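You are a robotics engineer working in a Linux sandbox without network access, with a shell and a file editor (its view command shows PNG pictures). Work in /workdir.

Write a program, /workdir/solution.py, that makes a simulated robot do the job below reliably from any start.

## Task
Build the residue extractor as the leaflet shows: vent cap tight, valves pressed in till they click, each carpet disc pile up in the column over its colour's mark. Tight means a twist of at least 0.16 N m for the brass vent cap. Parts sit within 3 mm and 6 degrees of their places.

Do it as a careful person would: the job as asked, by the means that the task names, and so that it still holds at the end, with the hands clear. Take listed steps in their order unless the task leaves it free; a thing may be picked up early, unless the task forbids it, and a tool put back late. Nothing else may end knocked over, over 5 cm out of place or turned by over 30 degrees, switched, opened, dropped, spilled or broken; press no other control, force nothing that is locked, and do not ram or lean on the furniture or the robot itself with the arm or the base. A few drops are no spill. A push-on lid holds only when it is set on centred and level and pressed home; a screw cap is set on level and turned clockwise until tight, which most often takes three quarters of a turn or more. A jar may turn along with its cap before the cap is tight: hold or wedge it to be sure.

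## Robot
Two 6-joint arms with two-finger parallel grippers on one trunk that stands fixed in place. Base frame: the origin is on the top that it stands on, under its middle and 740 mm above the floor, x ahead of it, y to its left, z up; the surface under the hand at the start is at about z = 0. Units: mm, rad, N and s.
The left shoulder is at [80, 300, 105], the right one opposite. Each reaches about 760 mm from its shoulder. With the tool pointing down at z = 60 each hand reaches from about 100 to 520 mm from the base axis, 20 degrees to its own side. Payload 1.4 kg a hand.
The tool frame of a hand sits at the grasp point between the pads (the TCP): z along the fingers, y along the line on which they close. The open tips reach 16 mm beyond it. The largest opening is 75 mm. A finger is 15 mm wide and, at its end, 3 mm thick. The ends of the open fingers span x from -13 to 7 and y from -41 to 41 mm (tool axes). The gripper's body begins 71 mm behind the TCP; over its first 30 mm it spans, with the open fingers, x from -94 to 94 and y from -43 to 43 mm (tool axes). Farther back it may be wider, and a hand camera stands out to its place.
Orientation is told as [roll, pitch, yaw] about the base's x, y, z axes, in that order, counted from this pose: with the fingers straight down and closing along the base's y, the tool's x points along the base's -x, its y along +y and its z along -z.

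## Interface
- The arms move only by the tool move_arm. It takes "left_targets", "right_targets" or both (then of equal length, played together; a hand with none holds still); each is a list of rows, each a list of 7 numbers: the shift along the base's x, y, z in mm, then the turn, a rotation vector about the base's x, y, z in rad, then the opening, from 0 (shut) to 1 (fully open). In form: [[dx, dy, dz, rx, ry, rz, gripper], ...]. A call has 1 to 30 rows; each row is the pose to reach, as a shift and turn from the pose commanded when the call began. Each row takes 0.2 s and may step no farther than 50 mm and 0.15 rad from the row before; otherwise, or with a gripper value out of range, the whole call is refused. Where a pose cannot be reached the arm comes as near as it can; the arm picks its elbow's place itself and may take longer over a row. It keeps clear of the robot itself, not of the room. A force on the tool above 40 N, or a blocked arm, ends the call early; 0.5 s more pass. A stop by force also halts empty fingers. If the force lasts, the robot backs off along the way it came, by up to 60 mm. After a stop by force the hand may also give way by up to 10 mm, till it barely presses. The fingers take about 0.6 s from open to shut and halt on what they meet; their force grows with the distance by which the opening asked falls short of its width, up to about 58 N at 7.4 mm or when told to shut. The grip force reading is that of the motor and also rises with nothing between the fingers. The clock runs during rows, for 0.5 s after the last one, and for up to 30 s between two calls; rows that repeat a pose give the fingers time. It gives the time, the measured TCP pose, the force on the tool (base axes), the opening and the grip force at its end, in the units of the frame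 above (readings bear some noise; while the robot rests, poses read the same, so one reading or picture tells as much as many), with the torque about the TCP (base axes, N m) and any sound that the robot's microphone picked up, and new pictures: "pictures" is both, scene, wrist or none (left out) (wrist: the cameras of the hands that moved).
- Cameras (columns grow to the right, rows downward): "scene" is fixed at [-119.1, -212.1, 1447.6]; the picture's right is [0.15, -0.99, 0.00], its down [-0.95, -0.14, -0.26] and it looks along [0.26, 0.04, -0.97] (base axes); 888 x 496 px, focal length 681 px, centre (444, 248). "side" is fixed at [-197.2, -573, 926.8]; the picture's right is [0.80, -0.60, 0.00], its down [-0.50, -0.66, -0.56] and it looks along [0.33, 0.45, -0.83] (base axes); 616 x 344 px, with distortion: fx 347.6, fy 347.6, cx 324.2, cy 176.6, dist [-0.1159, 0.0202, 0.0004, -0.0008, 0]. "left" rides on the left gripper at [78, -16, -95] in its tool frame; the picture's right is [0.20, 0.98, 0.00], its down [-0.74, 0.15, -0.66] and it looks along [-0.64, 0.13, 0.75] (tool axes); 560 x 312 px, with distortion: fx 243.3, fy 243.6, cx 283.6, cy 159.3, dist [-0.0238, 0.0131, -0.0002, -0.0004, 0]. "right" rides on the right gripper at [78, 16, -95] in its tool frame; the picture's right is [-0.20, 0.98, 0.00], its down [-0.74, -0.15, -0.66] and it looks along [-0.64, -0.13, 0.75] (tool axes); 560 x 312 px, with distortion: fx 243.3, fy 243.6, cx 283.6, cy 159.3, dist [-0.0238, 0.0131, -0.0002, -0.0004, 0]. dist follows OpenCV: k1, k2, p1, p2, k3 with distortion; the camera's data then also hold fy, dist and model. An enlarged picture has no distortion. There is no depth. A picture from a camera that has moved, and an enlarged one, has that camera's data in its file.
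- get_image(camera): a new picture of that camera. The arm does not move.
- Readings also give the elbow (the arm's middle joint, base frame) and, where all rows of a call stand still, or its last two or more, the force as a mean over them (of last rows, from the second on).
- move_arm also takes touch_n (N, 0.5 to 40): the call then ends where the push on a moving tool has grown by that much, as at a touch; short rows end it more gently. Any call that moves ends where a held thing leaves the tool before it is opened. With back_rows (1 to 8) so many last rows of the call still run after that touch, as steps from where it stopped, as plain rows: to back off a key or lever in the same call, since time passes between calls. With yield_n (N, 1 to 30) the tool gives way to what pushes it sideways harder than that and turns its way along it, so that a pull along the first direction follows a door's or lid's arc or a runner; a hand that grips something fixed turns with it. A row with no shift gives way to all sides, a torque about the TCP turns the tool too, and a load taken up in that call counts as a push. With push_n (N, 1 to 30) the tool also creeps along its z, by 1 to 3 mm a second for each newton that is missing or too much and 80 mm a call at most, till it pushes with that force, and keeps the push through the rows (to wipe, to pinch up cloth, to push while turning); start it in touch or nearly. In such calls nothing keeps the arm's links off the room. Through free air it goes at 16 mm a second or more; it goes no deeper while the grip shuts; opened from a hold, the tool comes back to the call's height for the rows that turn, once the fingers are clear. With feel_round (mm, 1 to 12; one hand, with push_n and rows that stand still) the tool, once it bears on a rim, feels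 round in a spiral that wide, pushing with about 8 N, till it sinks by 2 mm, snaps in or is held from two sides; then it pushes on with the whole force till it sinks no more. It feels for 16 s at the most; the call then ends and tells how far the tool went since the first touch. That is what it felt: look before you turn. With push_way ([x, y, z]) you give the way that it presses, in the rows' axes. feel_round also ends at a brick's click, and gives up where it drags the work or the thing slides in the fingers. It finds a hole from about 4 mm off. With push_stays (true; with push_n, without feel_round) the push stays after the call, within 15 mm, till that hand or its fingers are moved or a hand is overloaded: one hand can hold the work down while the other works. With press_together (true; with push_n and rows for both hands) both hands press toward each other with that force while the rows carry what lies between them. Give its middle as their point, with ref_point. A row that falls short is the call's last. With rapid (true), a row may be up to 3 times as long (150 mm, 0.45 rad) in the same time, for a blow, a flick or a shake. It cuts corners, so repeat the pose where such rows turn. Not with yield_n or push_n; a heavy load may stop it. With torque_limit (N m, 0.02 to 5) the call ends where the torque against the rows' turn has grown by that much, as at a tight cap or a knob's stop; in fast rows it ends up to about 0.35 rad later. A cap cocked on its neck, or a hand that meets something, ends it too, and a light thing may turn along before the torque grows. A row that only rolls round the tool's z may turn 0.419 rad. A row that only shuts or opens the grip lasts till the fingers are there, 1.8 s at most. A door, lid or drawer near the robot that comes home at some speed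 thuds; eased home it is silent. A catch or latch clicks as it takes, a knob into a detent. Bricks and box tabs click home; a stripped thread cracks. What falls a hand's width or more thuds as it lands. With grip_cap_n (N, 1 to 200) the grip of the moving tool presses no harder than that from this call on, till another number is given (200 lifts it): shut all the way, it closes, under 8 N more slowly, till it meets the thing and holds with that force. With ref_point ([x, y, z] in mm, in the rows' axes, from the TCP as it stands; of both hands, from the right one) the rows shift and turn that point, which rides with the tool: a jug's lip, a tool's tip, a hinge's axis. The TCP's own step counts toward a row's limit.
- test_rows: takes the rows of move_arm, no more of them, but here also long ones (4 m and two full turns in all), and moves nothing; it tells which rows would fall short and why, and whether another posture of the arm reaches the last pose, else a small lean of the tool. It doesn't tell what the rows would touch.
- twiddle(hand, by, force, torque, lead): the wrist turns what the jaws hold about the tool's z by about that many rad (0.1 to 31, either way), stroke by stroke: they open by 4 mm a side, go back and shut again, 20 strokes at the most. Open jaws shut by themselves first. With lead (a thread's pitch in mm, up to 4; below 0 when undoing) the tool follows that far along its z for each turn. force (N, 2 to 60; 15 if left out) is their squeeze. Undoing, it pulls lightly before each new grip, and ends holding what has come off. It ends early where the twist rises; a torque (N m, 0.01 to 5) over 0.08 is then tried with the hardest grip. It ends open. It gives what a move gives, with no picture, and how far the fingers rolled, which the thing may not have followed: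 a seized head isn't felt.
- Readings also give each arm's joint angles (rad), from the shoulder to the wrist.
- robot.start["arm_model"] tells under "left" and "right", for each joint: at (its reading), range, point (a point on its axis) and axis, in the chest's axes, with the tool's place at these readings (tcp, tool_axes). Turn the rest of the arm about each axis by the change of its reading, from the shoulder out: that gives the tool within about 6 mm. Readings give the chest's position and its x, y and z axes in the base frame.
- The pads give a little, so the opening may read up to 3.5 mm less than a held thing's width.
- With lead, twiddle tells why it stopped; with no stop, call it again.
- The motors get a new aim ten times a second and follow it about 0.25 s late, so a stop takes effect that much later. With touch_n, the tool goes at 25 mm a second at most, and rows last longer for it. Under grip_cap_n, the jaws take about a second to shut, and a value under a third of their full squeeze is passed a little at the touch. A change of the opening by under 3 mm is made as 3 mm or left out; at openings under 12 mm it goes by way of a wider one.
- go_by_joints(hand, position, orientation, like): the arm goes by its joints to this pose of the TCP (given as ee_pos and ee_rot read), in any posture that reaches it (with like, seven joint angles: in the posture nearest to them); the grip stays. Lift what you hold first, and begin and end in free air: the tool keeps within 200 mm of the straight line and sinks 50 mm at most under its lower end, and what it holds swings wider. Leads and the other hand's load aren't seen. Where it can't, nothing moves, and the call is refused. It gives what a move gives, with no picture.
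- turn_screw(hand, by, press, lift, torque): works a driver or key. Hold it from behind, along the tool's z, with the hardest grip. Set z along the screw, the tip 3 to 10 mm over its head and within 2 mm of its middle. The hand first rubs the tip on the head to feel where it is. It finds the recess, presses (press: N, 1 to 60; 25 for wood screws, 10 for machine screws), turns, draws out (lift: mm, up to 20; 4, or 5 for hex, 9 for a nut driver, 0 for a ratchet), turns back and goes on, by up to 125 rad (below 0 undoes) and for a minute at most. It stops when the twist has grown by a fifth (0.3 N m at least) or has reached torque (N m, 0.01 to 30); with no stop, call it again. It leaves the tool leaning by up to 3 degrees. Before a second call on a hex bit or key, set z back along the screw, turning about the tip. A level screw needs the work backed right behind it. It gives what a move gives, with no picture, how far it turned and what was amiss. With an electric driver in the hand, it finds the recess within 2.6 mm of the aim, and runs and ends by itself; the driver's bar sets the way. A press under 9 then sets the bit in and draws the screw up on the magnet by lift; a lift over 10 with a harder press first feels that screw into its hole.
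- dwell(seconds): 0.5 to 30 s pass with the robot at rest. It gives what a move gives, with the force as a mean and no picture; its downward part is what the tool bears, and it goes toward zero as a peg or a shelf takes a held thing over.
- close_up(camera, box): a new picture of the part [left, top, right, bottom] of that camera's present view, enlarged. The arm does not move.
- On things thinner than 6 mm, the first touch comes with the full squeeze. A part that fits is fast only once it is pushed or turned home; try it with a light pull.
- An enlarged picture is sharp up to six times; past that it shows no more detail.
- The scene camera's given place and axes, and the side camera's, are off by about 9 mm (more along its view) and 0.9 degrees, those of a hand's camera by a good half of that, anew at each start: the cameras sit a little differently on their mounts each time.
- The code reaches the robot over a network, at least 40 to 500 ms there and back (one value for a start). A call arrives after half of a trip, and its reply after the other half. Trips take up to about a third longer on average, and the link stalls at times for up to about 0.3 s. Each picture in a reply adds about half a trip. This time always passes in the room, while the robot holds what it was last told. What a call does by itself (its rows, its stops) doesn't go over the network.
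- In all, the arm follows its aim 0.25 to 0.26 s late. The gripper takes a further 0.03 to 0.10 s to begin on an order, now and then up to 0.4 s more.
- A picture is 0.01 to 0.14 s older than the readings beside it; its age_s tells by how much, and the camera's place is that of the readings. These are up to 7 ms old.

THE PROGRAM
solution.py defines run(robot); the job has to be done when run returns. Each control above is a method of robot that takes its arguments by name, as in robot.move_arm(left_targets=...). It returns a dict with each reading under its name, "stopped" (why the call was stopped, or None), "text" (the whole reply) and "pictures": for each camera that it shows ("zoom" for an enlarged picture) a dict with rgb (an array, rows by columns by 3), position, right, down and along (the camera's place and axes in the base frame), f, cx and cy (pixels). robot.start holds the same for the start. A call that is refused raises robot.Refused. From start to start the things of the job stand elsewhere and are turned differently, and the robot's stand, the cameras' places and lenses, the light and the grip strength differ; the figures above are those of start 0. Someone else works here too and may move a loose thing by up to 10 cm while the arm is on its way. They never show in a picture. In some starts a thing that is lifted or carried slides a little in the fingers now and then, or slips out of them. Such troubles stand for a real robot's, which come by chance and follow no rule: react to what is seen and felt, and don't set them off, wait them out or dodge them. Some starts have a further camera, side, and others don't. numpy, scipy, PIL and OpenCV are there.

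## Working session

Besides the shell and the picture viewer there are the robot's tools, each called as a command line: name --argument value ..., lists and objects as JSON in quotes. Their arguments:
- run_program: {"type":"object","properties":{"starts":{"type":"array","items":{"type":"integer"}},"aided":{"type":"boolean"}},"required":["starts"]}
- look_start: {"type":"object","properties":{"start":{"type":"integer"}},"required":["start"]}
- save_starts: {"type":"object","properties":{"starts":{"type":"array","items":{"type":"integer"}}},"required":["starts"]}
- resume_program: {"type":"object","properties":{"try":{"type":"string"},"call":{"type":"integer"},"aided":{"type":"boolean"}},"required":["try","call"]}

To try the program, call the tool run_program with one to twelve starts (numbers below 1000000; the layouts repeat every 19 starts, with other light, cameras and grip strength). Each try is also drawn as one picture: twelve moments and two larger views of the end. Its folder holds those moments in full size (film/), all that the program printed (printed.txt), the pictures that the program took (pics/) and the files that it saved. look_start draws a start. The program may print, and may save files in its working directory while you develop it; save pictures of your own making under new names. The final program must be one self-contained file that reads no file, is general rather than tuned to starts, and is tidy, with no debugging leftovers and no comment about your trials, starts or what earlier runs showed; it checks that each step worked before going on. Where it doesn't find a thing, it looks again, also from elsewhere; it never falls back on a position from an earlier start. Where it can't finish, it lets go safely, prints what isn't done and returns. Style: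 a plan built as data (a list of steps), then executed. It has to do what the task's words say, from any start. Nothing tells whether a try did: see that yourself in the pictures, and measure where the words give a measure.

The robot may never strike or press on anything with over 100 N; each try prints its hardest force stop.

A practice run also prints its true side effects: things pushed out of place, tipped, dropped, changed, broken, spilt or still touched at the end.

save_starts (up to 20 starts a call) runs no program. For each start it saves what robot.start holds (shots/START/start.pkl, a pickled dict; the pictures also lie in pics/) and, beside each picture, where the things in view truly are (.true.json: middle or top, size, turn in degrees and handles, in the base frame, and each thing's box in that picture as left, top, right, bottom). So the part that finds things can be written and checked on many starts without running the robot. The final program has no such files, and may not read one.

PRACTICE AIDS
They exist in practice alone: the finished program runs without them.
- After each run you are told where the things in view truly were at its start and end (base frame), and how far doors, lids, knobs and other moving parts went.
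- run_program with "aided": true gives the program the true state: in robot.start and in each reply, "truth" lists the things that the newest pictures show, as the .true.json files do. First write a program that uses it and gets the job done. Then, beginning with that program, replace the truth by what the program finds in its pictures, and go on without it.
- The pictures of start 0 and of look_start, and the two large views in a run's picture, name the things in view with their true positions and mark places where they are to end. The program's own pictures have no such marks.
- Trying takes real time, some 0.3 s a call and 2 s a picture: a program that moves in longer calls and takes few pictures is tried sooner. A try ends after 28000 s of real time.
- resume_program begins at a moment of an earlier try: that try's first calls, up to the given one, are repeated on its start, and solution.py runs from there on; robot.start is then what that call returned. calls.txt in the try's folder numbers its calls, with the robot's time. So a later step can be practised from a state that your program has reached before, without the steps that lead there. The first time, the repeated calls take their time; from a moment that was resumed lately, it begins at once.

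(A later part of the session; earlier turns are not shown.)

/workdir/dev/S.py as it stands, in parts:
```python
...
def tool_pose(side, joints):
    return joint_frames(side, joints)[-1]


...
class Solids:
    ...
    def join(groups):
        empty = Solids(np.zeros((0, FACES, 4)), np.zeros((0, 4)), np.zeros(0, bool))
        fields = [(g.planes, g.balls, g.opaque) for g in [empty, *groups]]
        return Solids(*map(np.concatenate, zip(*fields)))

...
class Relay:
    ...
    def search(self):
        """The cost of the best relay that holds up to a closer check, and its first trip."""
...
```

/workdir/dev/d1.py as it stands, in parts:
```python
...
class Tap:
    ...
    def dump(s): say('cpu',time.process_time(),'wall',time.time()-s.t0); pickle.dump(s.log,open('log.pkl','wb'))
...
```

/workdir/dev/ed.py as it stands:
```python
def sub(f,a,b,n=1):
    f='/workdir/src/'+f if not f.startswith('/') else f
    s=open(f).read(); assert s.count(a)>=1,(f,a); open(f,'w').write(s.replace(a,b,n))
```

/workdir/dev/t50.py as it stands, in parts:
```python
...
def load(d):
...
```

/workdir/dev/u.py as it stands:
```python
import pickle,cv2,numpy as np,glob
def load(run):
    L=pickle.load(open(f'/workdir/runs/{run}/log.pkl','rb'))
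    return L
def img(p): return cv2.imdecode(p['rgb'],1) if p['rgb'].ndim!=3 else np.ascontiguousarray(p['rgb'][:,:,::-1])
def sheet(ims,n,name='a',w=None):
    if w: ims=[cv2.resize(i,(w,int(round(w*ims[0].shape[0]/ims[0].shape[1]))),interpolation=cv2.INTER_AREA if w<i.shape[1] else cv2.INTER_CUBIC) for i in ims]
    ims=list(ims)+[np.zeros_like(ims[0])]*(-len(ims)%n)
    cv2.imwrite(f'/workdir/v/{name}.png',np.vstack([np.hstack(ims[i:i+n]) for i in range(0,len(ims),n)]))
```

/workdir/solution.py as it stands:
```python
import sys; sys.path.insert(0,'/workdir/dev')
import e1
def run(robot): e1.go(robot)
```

```bash
cd /workdir; cat dev/d1.py dev/d2.py dev/t50.py dev/t59.py dev/sh.py; ls dev | head -120; ls runs | tail -20
```

```text
import pickle,cv2,numpy as np,glob,time,json,os,traceback,functools
import S
from S import *
from u import sheet
cv2.setNumThreads(1)
np.set_printoptions(suppress=True,linewidth=200,precision=2)
TAP=None
def fmt(x):
    if isinstance(x,(float,np.floating)): return f'{x:.2f}'
    if isinstance(x,S.Thing): return f'{x.kind}@{x.centre.round().astype(int).tolist()}'.replace(' ','')
    if isinstance(x,S.Hand): return x.name
    if isinstance(x,np.ndarray): return str(x.round(2)) if x.size<=7 else (f'T{x[:3,3].round(1)}z{x[:3,2].round(2)}' if x.shape==(4,4) else f'<{x.shape}>')
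    if isinstance(x,(list,tuple)): return '['+' '.join(map(fmt,x[:8]))+']'
    if isinstance(x,(str,int,bool,type(None),np.bool_,np.integer)): return str(x)
    return '<'+type(x).__name__+'>'
def say(*a):
    s=' '.join(map(fmt,a))
    if TAP: print(f'[{TAP.n} {TAP.t:.0f}s]',s,file=TAP.out)
    else: print(s)
S.say=say
def draw(v,items,scale=1,im=None):
    if im is None: im=cv2.resize(np.ascontiguousarray(v.image[:,:,::-1]),None,fx=scale,fy=scale,interpolation=cv2.INTER_CUBIC)
    for it in items:
        sh,T=it[:2]; col=it[2] if len(it)>2 else (0,0,255); bl=it[3] if len(it)>3 else NOTHING
        for p in Trace(v,sh,T,bl,4/scale**.5,2000).pixels: cv2.circle(im,tuple(np.round(((p+.5)*scale-.5)*16).astype(int)),7,col,-1,cv2.LINE_AA,4)
    return im
def label(im,s,y=16,col=(0,255,255)):
    cv2.putText(im,s,(4,y),0,.5,(0,0,0),3); cv2.putText(im,s,(4,y),0,.5,col,1); return im
def truthpose(t):
    n=t['name'].split()[-1]; c=np.array(t['centre']); R=turn(2,np.radians(t['yaw']))
    if n=='valve' or t['tilt']: R=R@turn(1,np.radians(t['tilt']))
    return n,frame(c)@R@frame([0,0,-t['size'][2]/2])
def truth_of(layout): return json.load(open(f'/workdir/shots/{layout%19}/pics/000_scene.true.json'))['things']
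class Tap:
    def __init__(s,robot):
        global TAP; TAP=s; s.r=robot; s.start=robot.start; s.Refused=robot.Refused; s.n=0; s.k=0; s.t=0; s.log=[]; s.truth=robot.start.get('truth')
        for d in ('dbg','snap'): os.makedirs(d,exist_ok=True)
        s.out=open('out.txt','w',buffering=1); s.t0=time.time()
    def __getattr__(s,m):
        def f(**k):
            r=getattr(s.r,m)(**k); s.n+=1; s.t=r.get('time_s',s.t); s.last=r; s.log.append((m,k,{a:b for a,b in r.items() if a!='pictures'}))
            if r.get('truth'): s.truth=r['truth']
            ex=[l for l in r['text'].split('\n') if not l.startswith(('left','right','time_s','chest','head pan'))] if m not in('close_up','get_image') else []
            if r['stopped'] or ex: say('  !',m,r['stopped'],ex)
            return r
        return f
    def dump(s): say('cpu',time.process_time(),'wall',time.time()-s.t0); pickle.dump(s.log,open('log.pkl','wb'))
S.View.__getstate__=lambda s:{k:v for k,v in s.__dict__.items() if k not in('image','smooth','levels','dbg')}
S.Cell.__getstate__=lambda s:{k:v for k,v in s.__dict__.items() if k!='robot'}
_pic=S.Cell.picture
def picture(self,name,box=None):
    v=_pic(self,name,box)
    if TAP:
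        if not hasattr(TAP,'keep'): cv2.imwrite(f'dbg/{TAP.n:04d}.jpg',v.image[:,:,::-1])
        TAP.k+=1; pickle.dump((self,name,TAP.k),open(f'snap/{TAP.n:04d}.pkl','wb')); v.n=TAP.n; v.name=name
    return v
S.Cell.picture=picture
def rundir(run): return glob.glob(f'/workdir/runs/{run}*')[0]
def snap(run,n):
    d=rundir(run); c,name,k=pickle.load(open(f'{d}/snap/{n:04d}.pkl','rb')); f=sorted((f for f in glob.glob(f'{d}/pics/*.png') if '/000_' not in f),key=lambda f:int(f.split('/')[-1].split('_')[0]))[k-1]
    p=json.load(open(f[:-3]+'json')); p['rgb']=cv2.imread(f)[:,:,::-1]; v=View(p,c.lenses[name].camera); v.name=name; return c,v
def overlay(view,shape,pose,blockers,text,good):
    if not TAP or not hasattr(view,'n'): return
    if not hasattr(view,'dbg'): view.dbg=None; view.lab=0
    view.dbg=draw(view,[(shape,pose,(0,0,255) if good else (255,0,0),blockers)],728/view.size[0],view.dbg); view.lab+=1
    label(view.dbg,f'{view.n} {text}',16*view.lab); cv2.imwrite(f'dbg/{view.n:04d}.jpg',view.dbg)
_fit=S.Cell.fit; _obs=S.Cell.observe; FITS=[]; STAT=[]
def fit(self,view,thing,*a,**k):
    f=_fit(self,view,thing,*a,**k); FITS.append(f); return f
def observe(self,view,thing,*a,**k):
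    FITS.clear(); bl=self.blockers(view,[thing]); cam=view.camera.pose; r=_obs(self,view,thing,*a,**k); n=FITS[0]; w=FITS[-1]; f=w if r and r==w.merit and r!=n.merit else n
    STAT.append((thing.kind,r,f is not n,n.surprise,view.focal,getattr(view,'name','')))
    if f.count:
        overlay(view,thing.shape,view.camera.pose@inverse(cam)@f.pose,bl,f'{thing.kind} {f.merit:.2f} s{f.surprise:.0f}',r>0)
        say('      fit' if r else '      NOFIT',getattr(view,'name',''),thing.kind,f'm {n.merit:.2f}/{w.merit:.2f}{" WIDE" if f is not n else ""} n {f.count} sur {f.surprise:.0f} {1/f.grain:.1f}px',(f.twist*[1,1,1,57.3,57.3,57.3]).round(1))
    return r
S.Cell.fit=fit; S.Cell.observe=observe
def traced(cls,*names,indent='  ',result=False):
    for name in names:
        def wrap(fn,name=name):
            @functools.wraps(fn)
            def g(self,*a,**k):
                if not result: say(indent+name,*a,*k.values())
                r=fn(self,*a,**k)
                if result: say(indent+name,*a,'->',r)
                return r
            return g
        setattr(cls,name,wrap(getattr(cls,name)))
_s=S.Scout.sightings
def sightings(self,view,kinds,spots):
    f=_s(self,view,kinds,spots)
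    for x in sorted(f,key=lambda x:-x.merit)[:8]: overlay(view,SHAPES[x.kind],x.pose,NOTHING,f'{x.kind}? {x.merit:.2f}',x.merit>.48)
    if f: say('    sightings',*[f'{x.kind}{x.merit:.2f}@{carry(x.pose,SHAPES[x.kind].middle)[:2].round().astype(int).tolist()}'.replace(' ','') for x in sorted(f,key=lambda x:-x.merit)[:6]])
    return f
S.Scout.sightings=sightings
traced(S.Scout,'sweep','confirm','examine','inspect','visit'); traced(S.Cell,'face',result=True)
def compare(c,layout):
    for tt in truth_of(layout):
        k,p=truthpose(tt); t=min(c.all_of(k),key=lambda t:norm(t.centre-tt['centre']),default=None)
        if t is None: say('  MISSING',tt['name'],tt['centre']); continue
        e=t.centre-tt['centre']; a=np.degrees(angle_between(t.pose[:3,2],p[:3,2]))
        say('  BAD' if norm(e)>6 or a>8 else '  ok ',tt['name'],tt['centre'],tt['tilt'],'err',e.round(1),a,'conf',t.confirmed,tint_of(t.pile) if t.pile is not None else '')
def start_number(): return int(os.getcwd().split('start')[-1].split('_')[0])

_ab=S.Filter.absorb
def absorb(self,node,camera,shape,fit,slack=1.):
    if slack>1: say('      group',len(shape.members),f'm {fit.merit:.2f} n {fit.count} sur {fit.surprise:.0f}',(fit.twist*[1,1,1,57.3,57.3,57.3]).round(1))
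    return _ab(self,node,camera,shape,fit,slack)
S.Filter.absorb=absorb
traced(S.Scout,'forget')
from d1 import *
import d1
traced(S.Scout,'recheck','complete','doubt'); traced(S.Scout,'read_marks',result=True)
traced(S.Porter,'set_down','set_aside','back_off','write_off','recover')
traced(S.Fitter,'insert','line_up','clearing_trip'); traced(S.Fitter,'enter','verify','stroke','watchers',result=True)
def wrap(cls,name):
    def deco(g):
        fn=getattr(cls,name); setattr(cls,name,functools.wraps(fn)(lambda *a,**k:g(fn,*a,**k)))
    return deco
def deg(v): return np.degrees(v).round(1)
@wrap(S.Porter,'pick')
def _(fn,self,t):
    say('  PICK',t.hand,t.thing,'final' if t.final else 'to '+fmt(t.put.part),'lean',round(math.degrees(t.grip.lean)),'h',t.grip.height,'cost',t.take.cost,t.put.cost); return fn(self,t)
@wrap(S.Porter,'pinch')
def _(fn,self,h,t,g,sq):
    try: return fn(self,h,t,g,sq)
    finally: say('    pinch',h.opening,'of',g.width,'F',d1.TAP.last.get(h.name+'_finger_force'))
@wrap(S.Hand,'steer')
def _(fn,self,miss,scales,*a):
    e=miss()[1]; n=d1.TAP.n; r=fn(self,miss,scales,*a); f=miss()[1]; say('    steer',e[:3].round(1),deg(e[3:]),'->',f[:3].round(1),'in',d1.TAP.n-n); return r
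@wrap(S.Fitter,'look_at')
def _(fn,self,names,seat,t,*a):
    r=fn(self,names,seat,t,*a); a_,l,d=self.placing(seat,t); say('    placing',t.kind,'aside',a_,'lean',math.degrees(l),'depth',d,'seen',[x.kind for x in r]); return r
@wrap(S.Fitter,'bear_down')
def _(fn,self,h,t,forces):
    p=h.pose; r=fn(self,h,t,forces); say('    pushed',(h.pose-p)[:3,3],self.cell.sounds); return r
@wrap(S.Job,'advance')
def _(fn,self):
    T=d1.TAP; os.makedirs('cp',exist_ok=True)
    if self.plan:
        pickle.dump(self,open(f'cp/{T.n:04d}.pkl','wb'))
        if 'cmp' not in T.__dict__: T.cmp=1; say('missing',self.scout.missing()); compare(self.cell,start_number())
        say('=====',next((s.title for s in self.open_steps()),'END'),'cpu',time.process_time())
        if STOP(self): return False
    try:
        if not self.plan:
            if not self.tidy: self.fitter.porter.recover(); self.tidy=True
            self.scout.survey(); self.plan=make_plan(self.scout.read_marks()); return True
        return fn(self)
    except Trouble as e: say('  TROUBLE',str(e)); raise
STOP=lambda job:False
def go(robot,resume=None,finish=True):
    tap=Tap(robot)
    try:
        if resume: job=pickle.load(open(resume,'rb')); job.cell.robot=tap; tap.cmp=1
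        else: job=Job(tap)
        try: job.work()
        finally:
            if finish: job.finish()
    except Exception: say(traceback.format_exc()); print(traceback.format_exc()[-300:])
    finally: tap.dump()
from d1 import *
import d1,sys
from multiprocessing import Pool
def load(d):
    lay=int(d.split('start')[1])%19
    if os.path.exists(d+'/scout.pkl'):
        s=pickle.load(open(d+'/scout.pkl','rb')); c=s.cell; s.unsettled=False
        T=truth_of(lay); c.things=[t for t in c.things if t.kind not in('rack','lid','vial','column','disc')]
        for tt in T:
            k,p=truthpose(tt)
            if k=='valve': continue
            if k in RESTING_TILTS and tt['tilt']>60: p=shifted(resting(k,min(RESTING_TILTS[k],key=lambda x:abs(x-tt['tilt'])),np.radians(tt['yaw'])),np.array(tt['centre'])*[1,1,0])
            t=Thing(c.filter,k,p,[1]*3+[.01]*3); c.things.append(t)
            if k=='disc': t.pile=np.array(TINTS[tt['name'].split()[0]])
        return s
    return pickle.load(open(sorted(glob.glob(d+'/cp/*.pkl'))[0],'rb')).scout
def setq(h,q): h.wrist.joints=h.wrist.reading_for(q); h.wrist.correct(np.zeros(30))
def dry(s,name):
    c=s.cell; F=Fitter(s); out=[]; t0=time.process_time(); n=0
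    def pick(tr):
        setq(c.other(tr.hand),c.parking(c.other(tr.hand))); F.tr=tr
        out.append(f'{tr.thing.kind[:3]}{tr.hand.name[0].upper()}{"" if tr.final else "~"}{math.degrees(tr.grip.lean):.0f}:{tr.take.cost:.1f}+{tr.put.cost:.1f}')
    def end(h,st): setq(h,solve_joints(h.side,st.above))
    def set_down(h,st): F.tr.thing.put(st.part,[1]*6); F.tr.thing.put(*settled(F.tr.thing)); end(h,st)
    def insert(h,seat,st): t=F.tr.thing; t.put(F.entry(seat,3 if seat.push else np.mean(seat.depths)),[1]*6,F.supports(seat)[-1]); F.filled[seat]=t; end(h,st)
    def reach(h,t,g,st): out.append(f'[{h.name[0].upper()}{math.degrees(g.lean):.0f}:{st.cost:.1f}]'); end(h,st); raise StopIteration
    F.porter.pick=pick; F.porter.set_down=set_down; F.insert=insert; F.porter.reach=reach; s.complete=lambda:0
    bs=F.best_stroke
    def best(cap): r=bs(cap); out.append(f'stroke{len(r[2])}'); return r
    F.best_stroke=best; bad=0
    for st in make_plan(PILES):
        for i in range(7):
            if st.is_done(F): break
            try: st.skill(F,st.seat); n+=1
            except StopIteration:
                F.fastened.add(st.seat); t=F.filled[st.seat]; t.put(F.entry(st.seat,11),[1]*6,t.parent)
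            except Trouble as e:
                out.append(f'\n   !!{st.title}: {e} {[fmt(t) for t in F.candidates(st.seat)]}\n'); bad=1
                if st.skill is Fitter.install:
                    t=(F.candidates(st.seat) or [Thing(c.filter,st.seat.kind,np.eye(4),[1]*6)])[0]; t.put(F.entry(st.seat,11 if st.seat.push else np.mean(st.seat.depths)),[1]*6,F.supports(st.seat)[-1]); F.filled[st.seat]=t
                else: F.fastened.add(st.seat)
        else: out.append('\n !!LOOP\n')
    return f'{name} trips {n} cpu {time.process_time()-t0:.0f} '+' '.join(out)
def job(d):
    try: return dry(load(d),d.split('/')[-1]+f' L{int(d.split("start")[1])%19}')
    except Exception: return d+traceback.format_exc()[-700:]
if __name__=='__main__':
    for r in Pool(2).imap(job,[d for a in sys.argv[1:] for d in sorted(glob.glob(f'/workdir/runs/{a}*'))]): print(r,flush=True)
from d1 import *
import re,sys
rows=[]
for s in range(6):
    for x,y,qs,t in pickle.load(open(f'/workdir/runs/021_start{s}/probe.pkl','rb')):
        if t.startswith('every'): rows.append((s,x,y,qs[-1],None)); continue
        m=re.search(r'\(row (\d+): ([^;]*);',t)
        if m and 'body' in m[2] and int(m[1])>8: k=int(m[1]); rows.append((s,x,y,qs[k-2],qs[k-1]))
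pickle.dump(rows,open('gb.pkl','wb'))
post=STAND.pick(np.abs(STAND.balls[:,1])<100); tur=STAND.pick(STAND.balls[:,1]<-100)
def feats(q):
    fr=joint_frames(-1,q); G=[carry_balls(fr[-1],finger_balls(41)),carry_balls(fr[-1],palm_balls(-1)[:20]),carry_balls(fr[-1],palm_balls(-1)[20:24]),carry_balls(fr[-1],palm_balls(-1)[24:]),link_balls(fr)[5:]]
    return [post.clearance(b,99) for b in G]+[tur.clearance(b,99) for b in G]+[ball_gap(np.vstack(G[:4]),link_balls(fr)[:5])]
for s in range(6):
  for grp in(0,1):
    F=np.array([feats(b) for s_,x,y,g,b in rows if s_==s and b is not None and (math.hypot(x,y)<math.hypot(x-60,y+300)-70)==grp])
    Gd=np.array([feats(g) for s_,x,y,g,b in rows if s_==s and b is not None and (math.hypot(x,y)<math.hypot(x-60,y+300)-70)==grp])
    print(s,'post' if grp else 'turr',len(F),'bad clearance pct',np.percentile(F.min(1),[0,10,50,90,100]).round(),'lastgood',np.percentile(Gd.min(1),[0,10,50,90,100]).round(),'which',np.bincount(F.argmin(1),minlength=11))
import sys,cv2,glob
from u import sheet
n=int(sys.argv[1]); ims=[]
for a in sys.argv[2:]:
    if '_' in a: run=glob.glob(f'/workdir/runs/{a}*')[0]; continue
    f=glob.glob(f'{run}/dbg/{int(a):04d}.jpg') or glob.glob(f'{run}/pics/{int(a):03d}_*.png'); ims.append(cv2.resize(cv2.imread(f[0]),(728,406)))
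sheet(ims,n,'a',w=min(728,1800//n))
S.py
Tc.pkl
__pycache__
ba.py
boxfit.py
build.py
cp.pkl
d0.py
d1.py
d2.py
e0.py
e1.py
ed.py
gb.pkl
h0.py
k0.py
m0.py
o1.txt
o2.txt
sh.py
st0.pkl
st1.pkl
sv.py
t1.py
t10.py
t11.py
t12.py
t13.py
t14.py
t15.py
t2.py
t20.py
t21.py
t22.py
t3.py
t30.py
t31.py
t32.py
t33.py
t34.py
t4.py
t40.py
t41.py
t42.py
t43.py
t44.py
t45.py
t46.py
t47.py
t48.py
t49.py
t5.py
t50.py
t51.py
t52.py
t53.py
t54.py
t55.py
t56.py
t57.py
t58.py
t59.py
t6.py
t7.py
t8.py
u.py
v0.py
x11.py
018_start214
018_start216
018_start219
018_start220
018_start221
018_start222
018_start224
018_start225
018_start226
018_start227
019_start214
019_start221
019_start222
020_start0
021_start0
021_start1
021_start2
021_start3
021_start4
021_start5
```

View /workdir/start0/pics/000_scene.png

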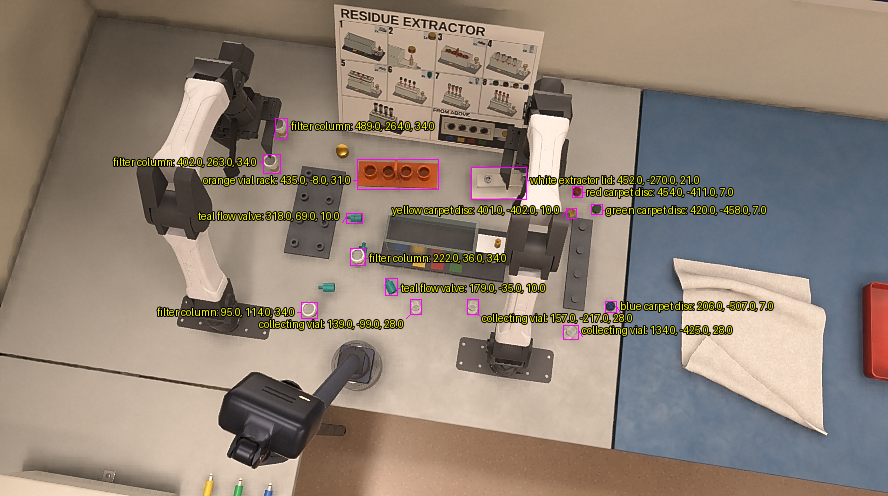

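```bash
cd /workdir; cat src/p2_shapes.py | sed -n 1,200p; sed -n 1,140p src/p4_vision.py
```

```text
# ------------------------------------------------------------------ shapes

FACES = 18
EDGE_STEP = 0.4


def carry_balls(pose, balls):
    return np.c_[carry(pose, balls[:, :3]), balls[:, 3]]


class Solids:
    """Convex solids, each as its faces' planes and a ball around it."""

    def __init__(self, planes, balls, opaque):
        self.planes, self.balls, self.opaque = planes, balls, opaque

    @staticmethod
    def hull(corners, opaque=True):
        corners = np.asarray(corners, float)
        normals = np.unique(ConvexHull(corners).equations[:, :3].round(4) + 0.0, axis=0)
        bevels = [unit(a + b) for a, b in itertools.combinations(normals, 2) if abs(a @ b) < 0.8]
        normals = np.vstack([normals, *bevels])[:FACES]
        planes = np.c_[normals, -(corners @ normals.T).max(0)]
        middle = (corners.min(0) + corners.max(0)) / 2
        ball = np.r_[middle, norm(corners - middle, axis=1).max()]
        return Solids(np.resize(planes, (1, FACES, 4)), ball[None], np.array([opaque]))

    @staticmethod
    def join(groups):
        empty = Solids(np.zeros((0, FACES, 4)), np.zeros((0, 4)), np.zeros(0, bool))
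        fields = [(g.planes, g.balls, g.opaque) for g in [empty, *groups]]
        return Solids(*map(np.concatenate, zip(*fields)))

    def pick(self, mask):
        return Solids(self.planes[mask], self.balls[mask], self.opaque[mask])

    def moved(self, pose):
        return Solids(self.planes @ inverse(pose), carry_balls(pose, self.balls), self.opaque)

    def grown(self, by):
        return Solids(self.planes - [0, 0, 0, by], self.balls + [0, 0, 0, by], self.opaque)

    def heights(self, points):
        """The height of each point over each face: faces x solids x points."""
        planes = self.planes.transpose(1, 0, 2).reshape(-1, 4).astype(np.float32)
        heights = planes[:, :3] @ points.T.astype(np.float32) + planes[:, 3:]
        return heights.reshape(FACES, -1, len(points))

    def clearance(self, balls, limit=40.0):
        """The least distance from a cluster of balls to the solids, up to a limit."""
        low = (balls[:, :3] - balls[:, 3:]).min(0)
        high = (balls[:, :3] + balls[:, 3:]).max(0)
        centres = self.balls[:, :3]
        near = norm(centres - np.clip(centres, low, high), axis=1) < self.balls[:, 3] + limit
        if not near.any():
            return limit
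        return min(limit, float((self.pick(near).heights(balls[:, :3]).max(0) - balls[:, 3]).min()))

    def hide(self, points, eye):
        """Which of the points the opaque solids hide from the eye."""
        if not len(points):
            return np.zeros(0, bool)
        middle = points.mean(0)
        reach, sight = norm(points - middle, axis=1).max(), eye - middle
        along = np.clip((self.balls[:, :3] - middle) @ sight / (sight @ sight), 0, 1)
        apart = norm(self.balls[:, :3] - middle - along[:, None] * sight, axis=1)
        near = self.pick(self.opaque & (apart < self.balls[:, 3] + reach * (1 - along)))
        if not len(near.balls):
            return np.zeros(len(points), bool)
        start = near.heights(points)
        fall = start - near.heights(eye[None]) + np.float32(1e-7)
        crossing = start / fall
        enter = np.where(fall > 0, crossing, 0).max(0)
        leave = np.where(fall < 0, crossing, 1).min(0)
        return (np.maximum(enter, 0) < np.minimum(leave, 1)).any(0)


NOTHING = Solids.join([])


class Shape:
    """A rigid thing: the edges and colours that show in pictures, and its solid bulk.
    Its outline is smooth only at scales coarser than its roughness."""

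    def __init__(self, roughness=0.0):
        self.roughness = roughness
        self.curves, self.flanks, self.pieces, self.patches = [], [], [], []

    def line(self, *corners):
        for start, end in zip(corners, corners[1:]):
            points = spaced(start, end, EDGE_STEP)
            way = np.broadcast_to(unit(np.subtract(end, start)), points.shape)
            self.curves.append(np.c_[points - way * EDGE_STEP / 2, way])
        return self

    def rectangle(self, xs, ys, z):
        return self.line(*[(xs[i], ys[j], z) for i, j in ((0, 0), (1, 0), (1, 1), (0, 1), (0, 0))])

    def rings(self, *rings, at=(0, 0)):
        for radius, z in rings:
            angle = np.arange(0, 2 * np.pi, EDGE_STEP / radius)
            cos, sin, zero = np.cos(angle), np.sin(angle), 0 * angle
            self.curves.append(np.c_[at[0] + radius * cos, at[1] + radius * sin, z + zero,
                                     -sin, cos, zero])
        return self

    def bulk(self, corners, opaque=True):
        self.pieces.append(Solids.hull(corners, opaque))
        return self

    def box(self, xs, ys, zs, opaque=True):
        return self.bulk(list(itertools.product(xs, ys, zs)), opaque)

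    def frame_of_box(self, xs, ys, zs):
        for x, y in itertools.product(xs, ys):
            self.line((x, y, zs[0]), (x, y, zs[1]))
        return self.rectangle(xs, ys, zs[0]).rectangle(xs, ys, zs[1])

    def block(self, xs, ys, zs):
        return self.frame_of_box(xs, ys, zs).box(xs, ys, zs)

    def turned(self, *profile, at=(0, 0), opaque=True):
        """A body of revolution about z; the profile lists (radius, z) upwards."""
        angle = np.arange(16) * np.pi / 8
        for low, high in zip(profile, profile[1:]):
            if high[1] > low[1]:
                self.flanks.append((*at, *low, *high))
                self.bulk([(at[0] + r * math.cos(a), at[1] + r * math.sin(a), z)
                           for r, z in (low, high) for a in angle], opaque)
        return self

    def round_patch(self, tints, *rings, facing=0):
        """A coloured band of rings (radius, z) that faces up (1), down (-1) or outward."""
        ways = [np.array([math.cos(a), math.sin(a), 0]) for a in np.arange(0, 2 * np.pi, 0.25)]
        spots = [np.r_[way * r + UP * z, UP * facing if facing else way] for r, z in rings for way in ways]
        self.patches.append((np.array(spots), tints))
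        return self

    def flat_patch(self, tints, xs, ys, z, plane=np.eye(4)):
        points = carry(plane, [(x, y, z) for x in np.linspace(*xs, 7) for y in np.linspace(*ys, 5)])
        self.patches.append((np.c_[points, np.tile(plane[:3, 2], (len(points), 1))], tints))
        return self

    @cached_property
    def solids(self):
        return Solids.join(self.pieces)

    @cached_property
    def wires(self):
        return np.vstack(self.curves)

    @cached_property
    def balls(self):
        """Points spread over the outside, for keeping clear when it is carried."""
        points = np.vstack([self.edges(np.array(eye), 2.0)[0] for eye in ((1e4, 0, 0), (0, 1e4, 0))])
        cells = np.unique(np.floor(points / (3 + self.radius / 12)), axis=0, return_index=True)[1]
        return np.c_[points[cells], np.full(len(cells), 0.5)]

    @cached_property
    def middle(self):
        return (self.wires[:, :3].min(0) + self.wires[:, :3].max(0)) / 2

    @cached_property
    def radius(self):
        return norm(self.wires[:, :3] - self.middle, axis=1).max()

    def edges(self, eye, step):
        """Points and directions of the wires and of the outline as seen from the eye."""
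        found = [self.wires[::max(1, round(step / EDGE_STEP))]]
        for x, y, r0, z0, r1, z1 in self.flanks:
            reach = r0 + (r1 - r0) * (eye[2] - z0) / (z1 - z0)
            cos = reach / (math.hypot(eye[0] - x, eye[1] - y) + 1e-9)
            if abs(cos) > 0.98:
                continue
            count = max(2, round((z1 - z0) / max(step, EDGE_STEP)))
            along = (np.arange(count)[:, None] + 0.5) / count
            for sign in (-1, 1):
                angle = math.atan2(eye[1] - y, eye[0] - x) + sign * math.acos(cos)
                out = np.array([math.cos(angle), math.sin(angle), 0])
                way = out * (r1 - r0) + UP * (z1 - z0)
                points = (x, y, z0) + out * r0 + along * way
                found.append(np.c_[points, np.broadcast_to(unit(way), points.shape)])
        found = np.vstack(found)
        return found[:, :3], found[:, 3:]


class Group:
    """Several things taken as one rigid shape, in the frame of the first."""

    radius, roughness = 200.0, 0.0

    def __init__(self, things):
        self.members = [(thing.shape, inverse(things[0].pose) @ thing.pose) for thing in things]
        self.solids = Solids.join([shape.solids.moved(pose) for shape, pose in self.members])
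        self.middle = np.mean([carry(pose, shape.middle) for shape, pose in self.members], axis=0)

    def edges(self, eye, step):
        found = [(pose, *shape.edges(carry(inverse(pose), eye), step)) for shape, pose in self.members]
        return (np.vstack([carry(pose, points) for pose, points, _ in found]),
                np.vstack([ways @ pose[:3, :3].T for pose, _, ways in found]))
# ------------------------------------------------------- fitting to pictures

def camera_pose(picture):
    left, _, right = np.linalg.svd(np.c_[picture["right"], picture["down"], picture["along"]])
    return frame(picture["position"], left @ right)


class View:
    """An undistorted picture, and the node of the camera that took it."""

    def __init__(self, picture, camera):
        self.camera, self.focal = camera, float(picture["f"])
        self.centre = np.array([picture["cx"], picture["cy"]]) - 0.5
        image = np.ascontiguousarray(picture["rgb"][:, :, :3])
        self.size = np.array(image.shape[1::-1])
        if "dist" in picture:
            ideal = np.array([[self.focal, 0, self.centre[0]], [0, self.focal, self.centre[1]], [0, 0, 1]])
            real = ideal.copy()
            real[1, 1] = picture["fy"]
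            maps = cv2.initUndistortRectifyMap(real, np.array(picture["dist"]), None, ideal,
                                               image.shape[1::-1], cv2.CV_32FC1)
            image = cv2.remap(image, *maps, cv2.INTER_CUBIC, borderMode=cv2.BORDER_REPLICATE)
        self.image = image
        self.smooth = cv2.GaussianBlur(image.astype(np.float32), (0, 0), 0.8)
        self.levels = {}

    @property
    def eye(self):
        return self.camera.pose[:3, 3]

    def project(self, points):
        """Pixels and depths of points."""
        local = carry(inverse(self.camera.pose), points)
        return local[..., :2] / np.maximum(local[..., 2:], 5) * self.focal + self.centre, local[..., 2]

    def rays(self, pixels):
        flat = (np.asarray(pixels, float) - self.centre) / self.focal
        return np.concatenate([flat, np.ones_like(flat[..., :1])], -1) @ self.camera.pose[:3, :3].T

    def inside(self, pixels, border=3):
        return ((pixels > border) & (pixels < self.size - 1 - border)).all(-1)

    def scale(self, point):
        """Pixels per mm at a point."""
        return self.focal / max(60.0, float(self.project(point)[1]))

    def level(self, shrink):
        """The picture shrunk by a whole factor: colours, edge directions, noise."""
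        if shrink not in self.levels:
            small = self.smooth
            if shrink > 1:
                width, height = self.size // shrink
                small = cv2.resize(small[:height * shrink, :width * shrink], (width, height),
                                   interpolation=cv2.INTER_AREA)
                small = cv2.GaussianBlur(small, (0, 0), 0.6)
            gx, gy = (cv2.Sobel(small, -1, *order, scale=1 / 8) for order in ((1, 0), (0, 1)))
            xx, yy, xy = (cv2.transform(g, np.full((1, 3), 1 / 3)) for g in (gx * gx, gy * gy, gx * gy))
            noise = 0.6 + 1.6 * math.sqrt(np.percentile((xx + yy)[::4, ::4], 40))
            ways = np.dstack([xx - yy, 2 * xy]) / (xx + yy + noise ** 2)[..., None]
            self.levels[shrink] = small, cv2.GaussianBlur(ways, (0, 0), 0.8), noise
        return self.levels[shrink]

    def edge_peaks(self, pixels, normals, reach, shrink):
        """Offsets and weights of the edges met along each normal."""
        image, ways, noise = self.level(shrink)
        half = math.ceil(reach / shrink) + 2
        steps = np.arange(-half, half + 1)
        places = ((pixels + 0.5) / shrink - 0.5)[:, None] + normals[:, None] * steps[:, None]
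        along = normals[:, None, ::-1] * [-1.3, 1.3]
        profile = sum(sample(image, places + side * along) for side in (-1, 0, 1)) / 3
        slope = np.sqrt(((profile[:, 2:] - profile[:, :-2]) ** 2).mean(2)) / 2
        before, peak, after = slope[:, :-2], slope[:, 1:-1], slope[:, 2:]
        way = sample(ways, places[:, 2:-2])
        agreement = (way * doubled(normals)[:, None]).sum(2) / (norm(way, axis=2) + 1e-6)
        weights = ((peak >= before) & (peak > after)) * peak ** 2 / (peak ** 2 + noise ** 2)
        weights *= np.clip(2 * agreement - 1, 0, 1) * (0.8 + 0.12 * np.log1p(peak))
        fraction = np.clip(0.5 * (before - after) / (before - 2 * peak + after - 1e-6), -0.5, 0.5)
        return (steps[2:-2] + fraction) * shrink, weights


def sample(image, pixels):
    return cv2.remap(image, pixels.astype(np.float32), None, cv2.INTER_LINEAR,
                     borderMode=cv2.BORDER_REPLICATE)


def doubled(normals):
    """Directions with their angle doubled, so that opposite ones are equal."""
    x, y = normals[..., 0], normals[..., 1]
    return np.stack([x * x - y * y, 2 * x * y], -1).astype(np.float32)


def shift_scores(ways, pixels, normals, reach):
    """How well the edges agree with the picture at each shift up to the reach."""
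    side, corners = 2 * reach + 1, np.round(pixels).astype(int) - reach
    scores = np.zeros((side, side), np.float32)
    if len(pixels):
        low = corners.min(0)
        size = (corners.max(0) - low + side).tolist()
        window = cv2.warpAffine(ways, np.c_[np.eye(2), -low], size, flags=cv2.INTER_NEAREST)
        first, second = cv2.split(window)
        for (x, y), (a, b) in zip((corners - low).tolist(), (doubled(normals) / len(pixels)).tolist()):
            scores += a * first[y:y + side, x:x + side] + b * second[y:y + side, x:x + side]
    return scores


def peaks(scores, count, apart):
    """The highest local maxima of a map as (value, column, row)."""
    top = cv2.dilate(scores, np.ones((2 * apart + 1,) * 2, np.uint8))
    rows, columns = np.nonzero((scores >= top) & (scores > 0))
    order = np.argsort(-scores[rows, columns])[:count]
    return [(float(scores[rows[i], columns[i]]), columns[i], rows[i]) for i in order]


class Trace:
    """The edges of a shape that a view can see, as points with image normals."""

    def __init__(self, view, shape, pose, blockers, spacing=4.0, most=360, cropped=True):
        self.view, self.pivot = view, carry(pose, shape.middle)
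        step = spacing / view.scale(self.pivot)
        points, ways = shape.edges(carry(inverse(pose), view.eye), step)
        points, ways = carry(pose, points), ways @ pose[:3, :3].T
        pixels, depths = view.project(points)
        run = view.project(points + 0.1 * ways)[0] - pixels
        length = norm(run, axis=1)
        framed = view.inside(pixels) if cropped else True
        seen = np.flatnonzero(framed & (depths > 20) & (length * depths > 0.03 * view.focal))
        seen = seen[::1 + len(seen) // (2 * most)]
        seen = seen[~shape.solids.moved(pose).grown(-0.3).hide(points[seen], view.eye)]
        bare = len(seen)
        seen = seen[~blockers.hide(points[seen], view.eye)]
        self.open_share = len(seen) / max(bare, 1)
        self.points, self.pixels = points[seen], pixels[seen]
        self.normals = run[seen, ::-1] * [1, -1] / length[seen, None]

    def __len__(self):
        return len(self.points)

    def motion(self):
        """Pixel motion of each point with a twist about the pivot (n x 2 x 6)."""
        camera = self.view.camera.pose
```

```bash
cd /workdir/dev; cat e1.py; python - <<'E'
import pickle,re,collections
c=collections.Counter(); ex={}
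for s in range(6):
    for x,y,qs,t in pickle.load(open(f'/workdir/runs/021_start{s}/probe.pkl','rb')):
        k=re.sub(r'[-\d.]+','N',t); k=re.sub(r'(N, )+','N, ',k); c[k]+=1; ex[k]=t
for k,n in c.most_common(12): print(n,ex[k][:420])
E
cat build.py ed.py
```

```text
from d1 import *
import d1
def pose(x,y,z,lean,roll):
    a=math.atan2(y+300,x-60)
    return frame((x,y,z))@turn(2,a)@turn(1,-lean)@frame(axes=FINGERS_DOWN)@turn(2,roll)
def go(robot):
    tap=Tap(robot); c=Cell(tap); h=c.hands[1]; out=[]
    lean,roll=[(0.26,0),(0.26,1.57),(0.26,-1.57),(0.9,0),(1.3,0),(0.9,1.57)][start_number()]
    c.park(c.hands[0],1.0); c.travel(h,np.array([0.6,-0.3,1.9,1.2,0,0]))
    o=tool_pose(h.side,h.aim)
    for x in range(-40,261,20):
      for y in range(-300,161,20):
        col=np.array([pose(x,y,z,lean,roll) for z in range(210,0,-10)]); q=solve_joints(-1,col); ok=joint_room(q)>0.01
        if not ok.any(): continue
        q=q[ok]; top=q[0]; qs=np.vstack([spaced(h.aim,top,np.abs(top-h.aim).max()/7.9),q[1:]])
        rows=[[*twist_between(o,tool_pose(h.side,x),o[:3,3]).tolist(),.55] for x in qs]
        try: r=robot.test_rows(right_targets=rows); t=r['text']
        except robot.Refused as e: t='REFUSED '+str(e)
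        out.append((x,y,qs,t))
    pickle.dump(out,open('probe.pkl','wb')); tap.dump()
901 every row is in reach
590 right hand would fall short: row 4, 5, 6, 7, 8, 9, 10, 11, 12, 13, 14 (row 4: the arm would meet the robot's body; short by 12.0 mm and 0.122 rad; no clear posture reaches the last pose from here)
502 right hand would fall short: row 24, 25 (row 24: the arm would meet the robot's body; short by 7.0 mm and 0.0 rad; no clear posture reaches the last pose from here; it does with the tool turned by [-0.087, 0.244, 0.0] rad about the base axes)
54 right hand would fall short: row 25 (row 25: the arm would meet the robot's body; short by 5.0 mm and 0.0 rad; no clear posture reaches the last pose from here; it does with the tool turned by [-0.052, 0.262, 0.0] rad about the base axes)
49 right hand would fall short: row 21, 22, 23, 24, 25, 26, 27, 28 (row 21: the arm would meet the robot's body; short by 6.0 mm and 0.0 rad; another posture of the arm reaches the last pose)
15 right hand would fall short: row 8, 9, 21, 22, 23, 24, 25, 26 (row 8: the arm would meet the other arm; short by 8.0 mm and 0.035 rad; no clear posture reaches the last pose from here)
5 right hand would fall short: row 8, 9, 10, 11 (row 8: the arm would meet the other arm; short by 35.0 mm and 0.157 rad; another posture of the arm reaches the last pose)
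4 right hand would fall short: row 8, 9, 10, 11, 12, 22, 23, 24, 25, 26 (row 8: the arm would meet the other arm; short by 57.0 mm and 0.244 rad; no clear posture reaches the last pose from here; it does with the tool turned by [-0.209, 0.14, 0.052] rad about the base axes)
2 right hand would fall short: row 28 (row 28: the arm would meet the robot's body; short by 13.0 mm and 0.0 rad; no clear posture reaches the last pose from here)
import glob,sys
def source(): return '\n\n'.join(open(f).read() for f in sorted(glob.glob('/workdir/src/p*.py'),key=lambda f:int(f.split('/p')[-1].split('_')[0])))
if __name__=='__main__':
    open('/workdir/dev/S.py','w').write(source())
    if len(sys.argv)>1: open('/workdir/solution.py','w').write(source())
def sub(f,a,b,n=1):
    f='/workdir/src/'+f if not f.startswith('/') else f
    s=open(f).read(); assert s.count(a)>=1,(f,a); open(f,'w').write(s.replace(a,b,n))
```

```bash
cd /workdir/dev; cat > t60.py <<'E'
from d1 import *
import re
from scipy.optimize import least_squares
B=[];G=[]
for s in range(6):
    for x,y,qs,t in pickle.load(open(f'/workdir/runs/021_start{s}/probe.pkl','rb')):
        if t.startswith('every'): G.append(qs[-1]); continue
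        m=re.search(r'\(row (\d+): ([^;]*); short by ([\d.]+) mm and ([\d.]+)',t)
        if m and 'body' in m[2] and int(m[1])>8 and float(m[4])<.01:
            k=int(m[1]); T=tool_pose(-1,qs[k-1]); B.append((s,x,y,T,float(m[3])))
pickle.dump((B,G),open('gb2.pkl','wb'))
for s in range(6):
    print('config',s)
    d={(x,y):T[2,3]+sh for s_,x,y,T,sh in B if s_==s}
    for x in range(140,-41,-20): print(f'{x:4d}',' '.join(f'{d[x,y]:3.0f}' if (x,y) in d else '  .' for y in range(140,-301,-20)))
E
python t60.py
```

```text
config 0
 140   .   .   .   .   .   .   .   .   .   .   .   .   .   .  62  87 100 109 116 125 131 135 135
 120   .   .   .   .   .   .   .   .   .   .   .   .   .  41  75  95 105 114 125 134 139 141   .
 100   .   .   .   .   .  15  32  38  29  16   .   .   .  54  84  99 109 120 131 139   .   .   .
  80   .   .   .   .  16  56  74  79  70  65  46  31  19  59  87 101 111 124 135   .   .   .   .
  60   .  19  21   .  41  80 121 121 120 100  91  84  23  61  89 103 111 125 135   .   .   .   .
  40   .  35  36  25  59 139 165 172 160 160 161 150  20  59  87 101 111 124 134 140   .   .   .
  20   .   .  77  29  56 204 210   .   .   .   . 208  20  52  84  99 110 120 130 138   .   .   .
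   0   .   . 119  72  64   .   .   .   .   .   .   .  86  42  75  95 105 114 125 133 138   .   .
 -20   .   . 160 117 111   .   .   .   .   .   .   . 150  22  62  87 100 109 116 125   .   .   .
 -40   .   .   . 162 159   .   .   .   .   .   .   . 208  17  44  74  92 101 109   .   .   .   .
config 1
 140   .   .   .   .   .   .   .   .   .   .   .   .   .   .   .  31  72  99 119 140   .   .   .
 120   .   .   .   .   .   .   .   .   .   .   .   .   .   .  34  55  91 116 140   .   .   .   .
 100   .   .   .   .   .   .  29  57  25   .   .   .   .  24  47  83  99 128   .   .   .   .   .
  80   .   .   .   .   .  25 105 108  70   .   .   .   .  32  57  85 108 137   .   .   .   .   .
  60   .   .   .   .  36 105 166 149 109  54   .   .   .  33  60  85 110 141   .   .   .   .   .
  40   .   .  29  62  76 186   . 196  65 101  57  56   .  29  57  85 108 137   .   .   .   .   .
  20  21  18  49  87 121   .   .   . 110 139 110  56   .  23  50  80  99 127   .   .   .   .   .
   0   .  23  65 104   .   .   .   . 171 206 158  56  17   .  34  64  90 116 141   .   .   .   .
 -20   .  21  64 149   .   .   . 148   .   .   .  70  28   .  21  45  71  98 121   .   .   .   .
 -40   .  14  56   .   .   .   . 206   .   .   . 103  39   .   .  22  42  78  98 116 127 138   .
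config 2
 140   .   .   .  17  48  55  17   .   .   .   .   .   .   .  21  46  67  97 117 136   .   .   .
 120   .   .  19  69  72  70  67  48  32   .   .   .   .   .  35  65  89 113 136   .   .   .   .
 100  20   .  51  94 122 112  94  77  54  61  48  38   .  24  51  83  99 124   .   .   .   .   .
  80   .  20  61 155 167 155 144 120 112 124 109  35   .  29  58  84 105 133   .   .   .   .   .
  60   .  24  67 208   . 198 190 174 185 185 160  32   .  34  62  85 108 136   .   .   .   .   .
  40   .  26   .   .   .   .   .   .   .   . 131  55   .  32  58  85 105 134   .   .   .   .   .
  20   .  35   .   .   .   .   .   .   .   .   .  56   .  25  49  82  99 124   .   .   .   .   .
   0  40  90   .   .   .   .   .   .   .   .   .  56   .   .  33  56  90   .   .   .   .   .   .
 -20 102 144   .   .   .   .   .   .   .   .   .  56   .   .   .  31  69   .   .   .   .   .   .
 -40 159 195   .   .   .   .   .   .   .   .   .   .   .   .   .   .   .   .   .   .   .   . 134
config 3
 140   .   .   .   .   .   .   .   .   .   .  71  71 131 154 164 171 176 176 175   .   .   .   .
 120   .   .   .   .  17  22  22   .   .   .  71  71 142 157 167 174 177 175   .   .   .   .   .
 100   .   .   .  22  30  64  44  45  23  70  71  71 148 161 170 175 176 174   .   .   .   .   .
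  80  58  56  54  29  79  84  87  80  65  71  71 108 150 162 171 176 176   .   .   .   .   .   .
  60 100  97  58  64 125 133 120 119 119 101  71 113 151 164 171 176 175   .   .   .   .   .   .
  40 116 110  96  65 176 179 169 171 161 105  71 108 150 163 169 175 175   .   .   .   .   .   .
  20 158 148 101 115   .   .   .   .   .  65  72  72 149 160 168 175 175 172   .   .   .   .   .
   0 196 186 105   .   .   .   .   .   .  65  72  72 142 158 166 172 177 174   .   .   .   .   .
 -20   .   . 137   .   .   .   .   .   . 119  65  72 132 154 164 169 175 175 174   .   .   .   .
 -40   .   . 181   .   .   .   .   .   . 183 101  59  65 146 159 166 171 175 175   .   .   .   .
config 4
 140   .   .   .   .   .   .   .   .   .   . 105 128 128 197   .   .   .   .   .   .   .   .   .
 120   .   .   .   .  41  42  41   .   .   . 120 128 179 206   .   .   .   .   .   .   .   .   .
 100   .   .   .  44  84  85  52   .   .   . 127 127 186 209   .   .   .   .   .   .   .   .   .
  80 114 114 111  94 105 101 100  81   .   . 127 128 190   .   .   .   .   .   .   .   .   .   .
  60 157 155 144 115 152 145 125 114 114 102 127 127 191   .   .   .   .   .   .   .   .   .   .
  40 178 167 161 181 204 194 177 167 161 104 127 127 190   .   .   .   .   .   .   .   .   .   .
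  20   . 209 172   .   .   .   .   .   .   . 120 127 185 209   .   .   .   .   .   .   .   .   .
   0   .   . 210   .   .   .   .   .   .   . 110 127 178 204   .   .   .   .   .   .   .   .   .
 -20   .   .   .   .   .   .   .   .   . 114   . 116 127 194   .   .   .   .   .   .   .   .   .
 -40   .   .   .   .   .   .   .   .   .   . 101   . 114 182 204   .   .   .   .   .   .   .   .
config 5
 140   .   .   .  14  23  25   .   .   .   .   .   .   .  52  74  79 132   .   .   .   .   .   .
 120   .   .  24  34  59  38   .   .   .   .   .   .   .  72  78 126   .   .   .   .   .   .   .
 100   .   .  44  91 103  50  18   .   .   .   .   .  65  76  81 131   .   .   .   .   .   .   .
  80   .   .  99 149 144  77   .   .   .   .   .   .  69  78  84 134   .   .   .   .   .   .   .
  60   .   . 156 199 171 104  86   .  23  28   .   .  70  79  84 136   .   .   .   .   .   .   .
  40   .  60   .   . 207  92  92  92  91  74   .   .  69  78  84 134   .   .   .   .   .   .   .
  20  56 202   .   .   . 141 150 145  98 112  80   .  66  76  83 131   .   .   .   .   .   .   .
   0  60   .   .   .   . 185 206 195 161 174  80   .   .  74  78 125   .   .   .   .   .   .   .
 -20  59   .   .   .   .   .   .   .   .   .  66   .   .  67  74  82 131   .   .   .   .   .   .
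 -40   .   .   .   .   .   .   .   .   .   .  29   .   .   .  71  75 116 135   .   .   .   .   .
```

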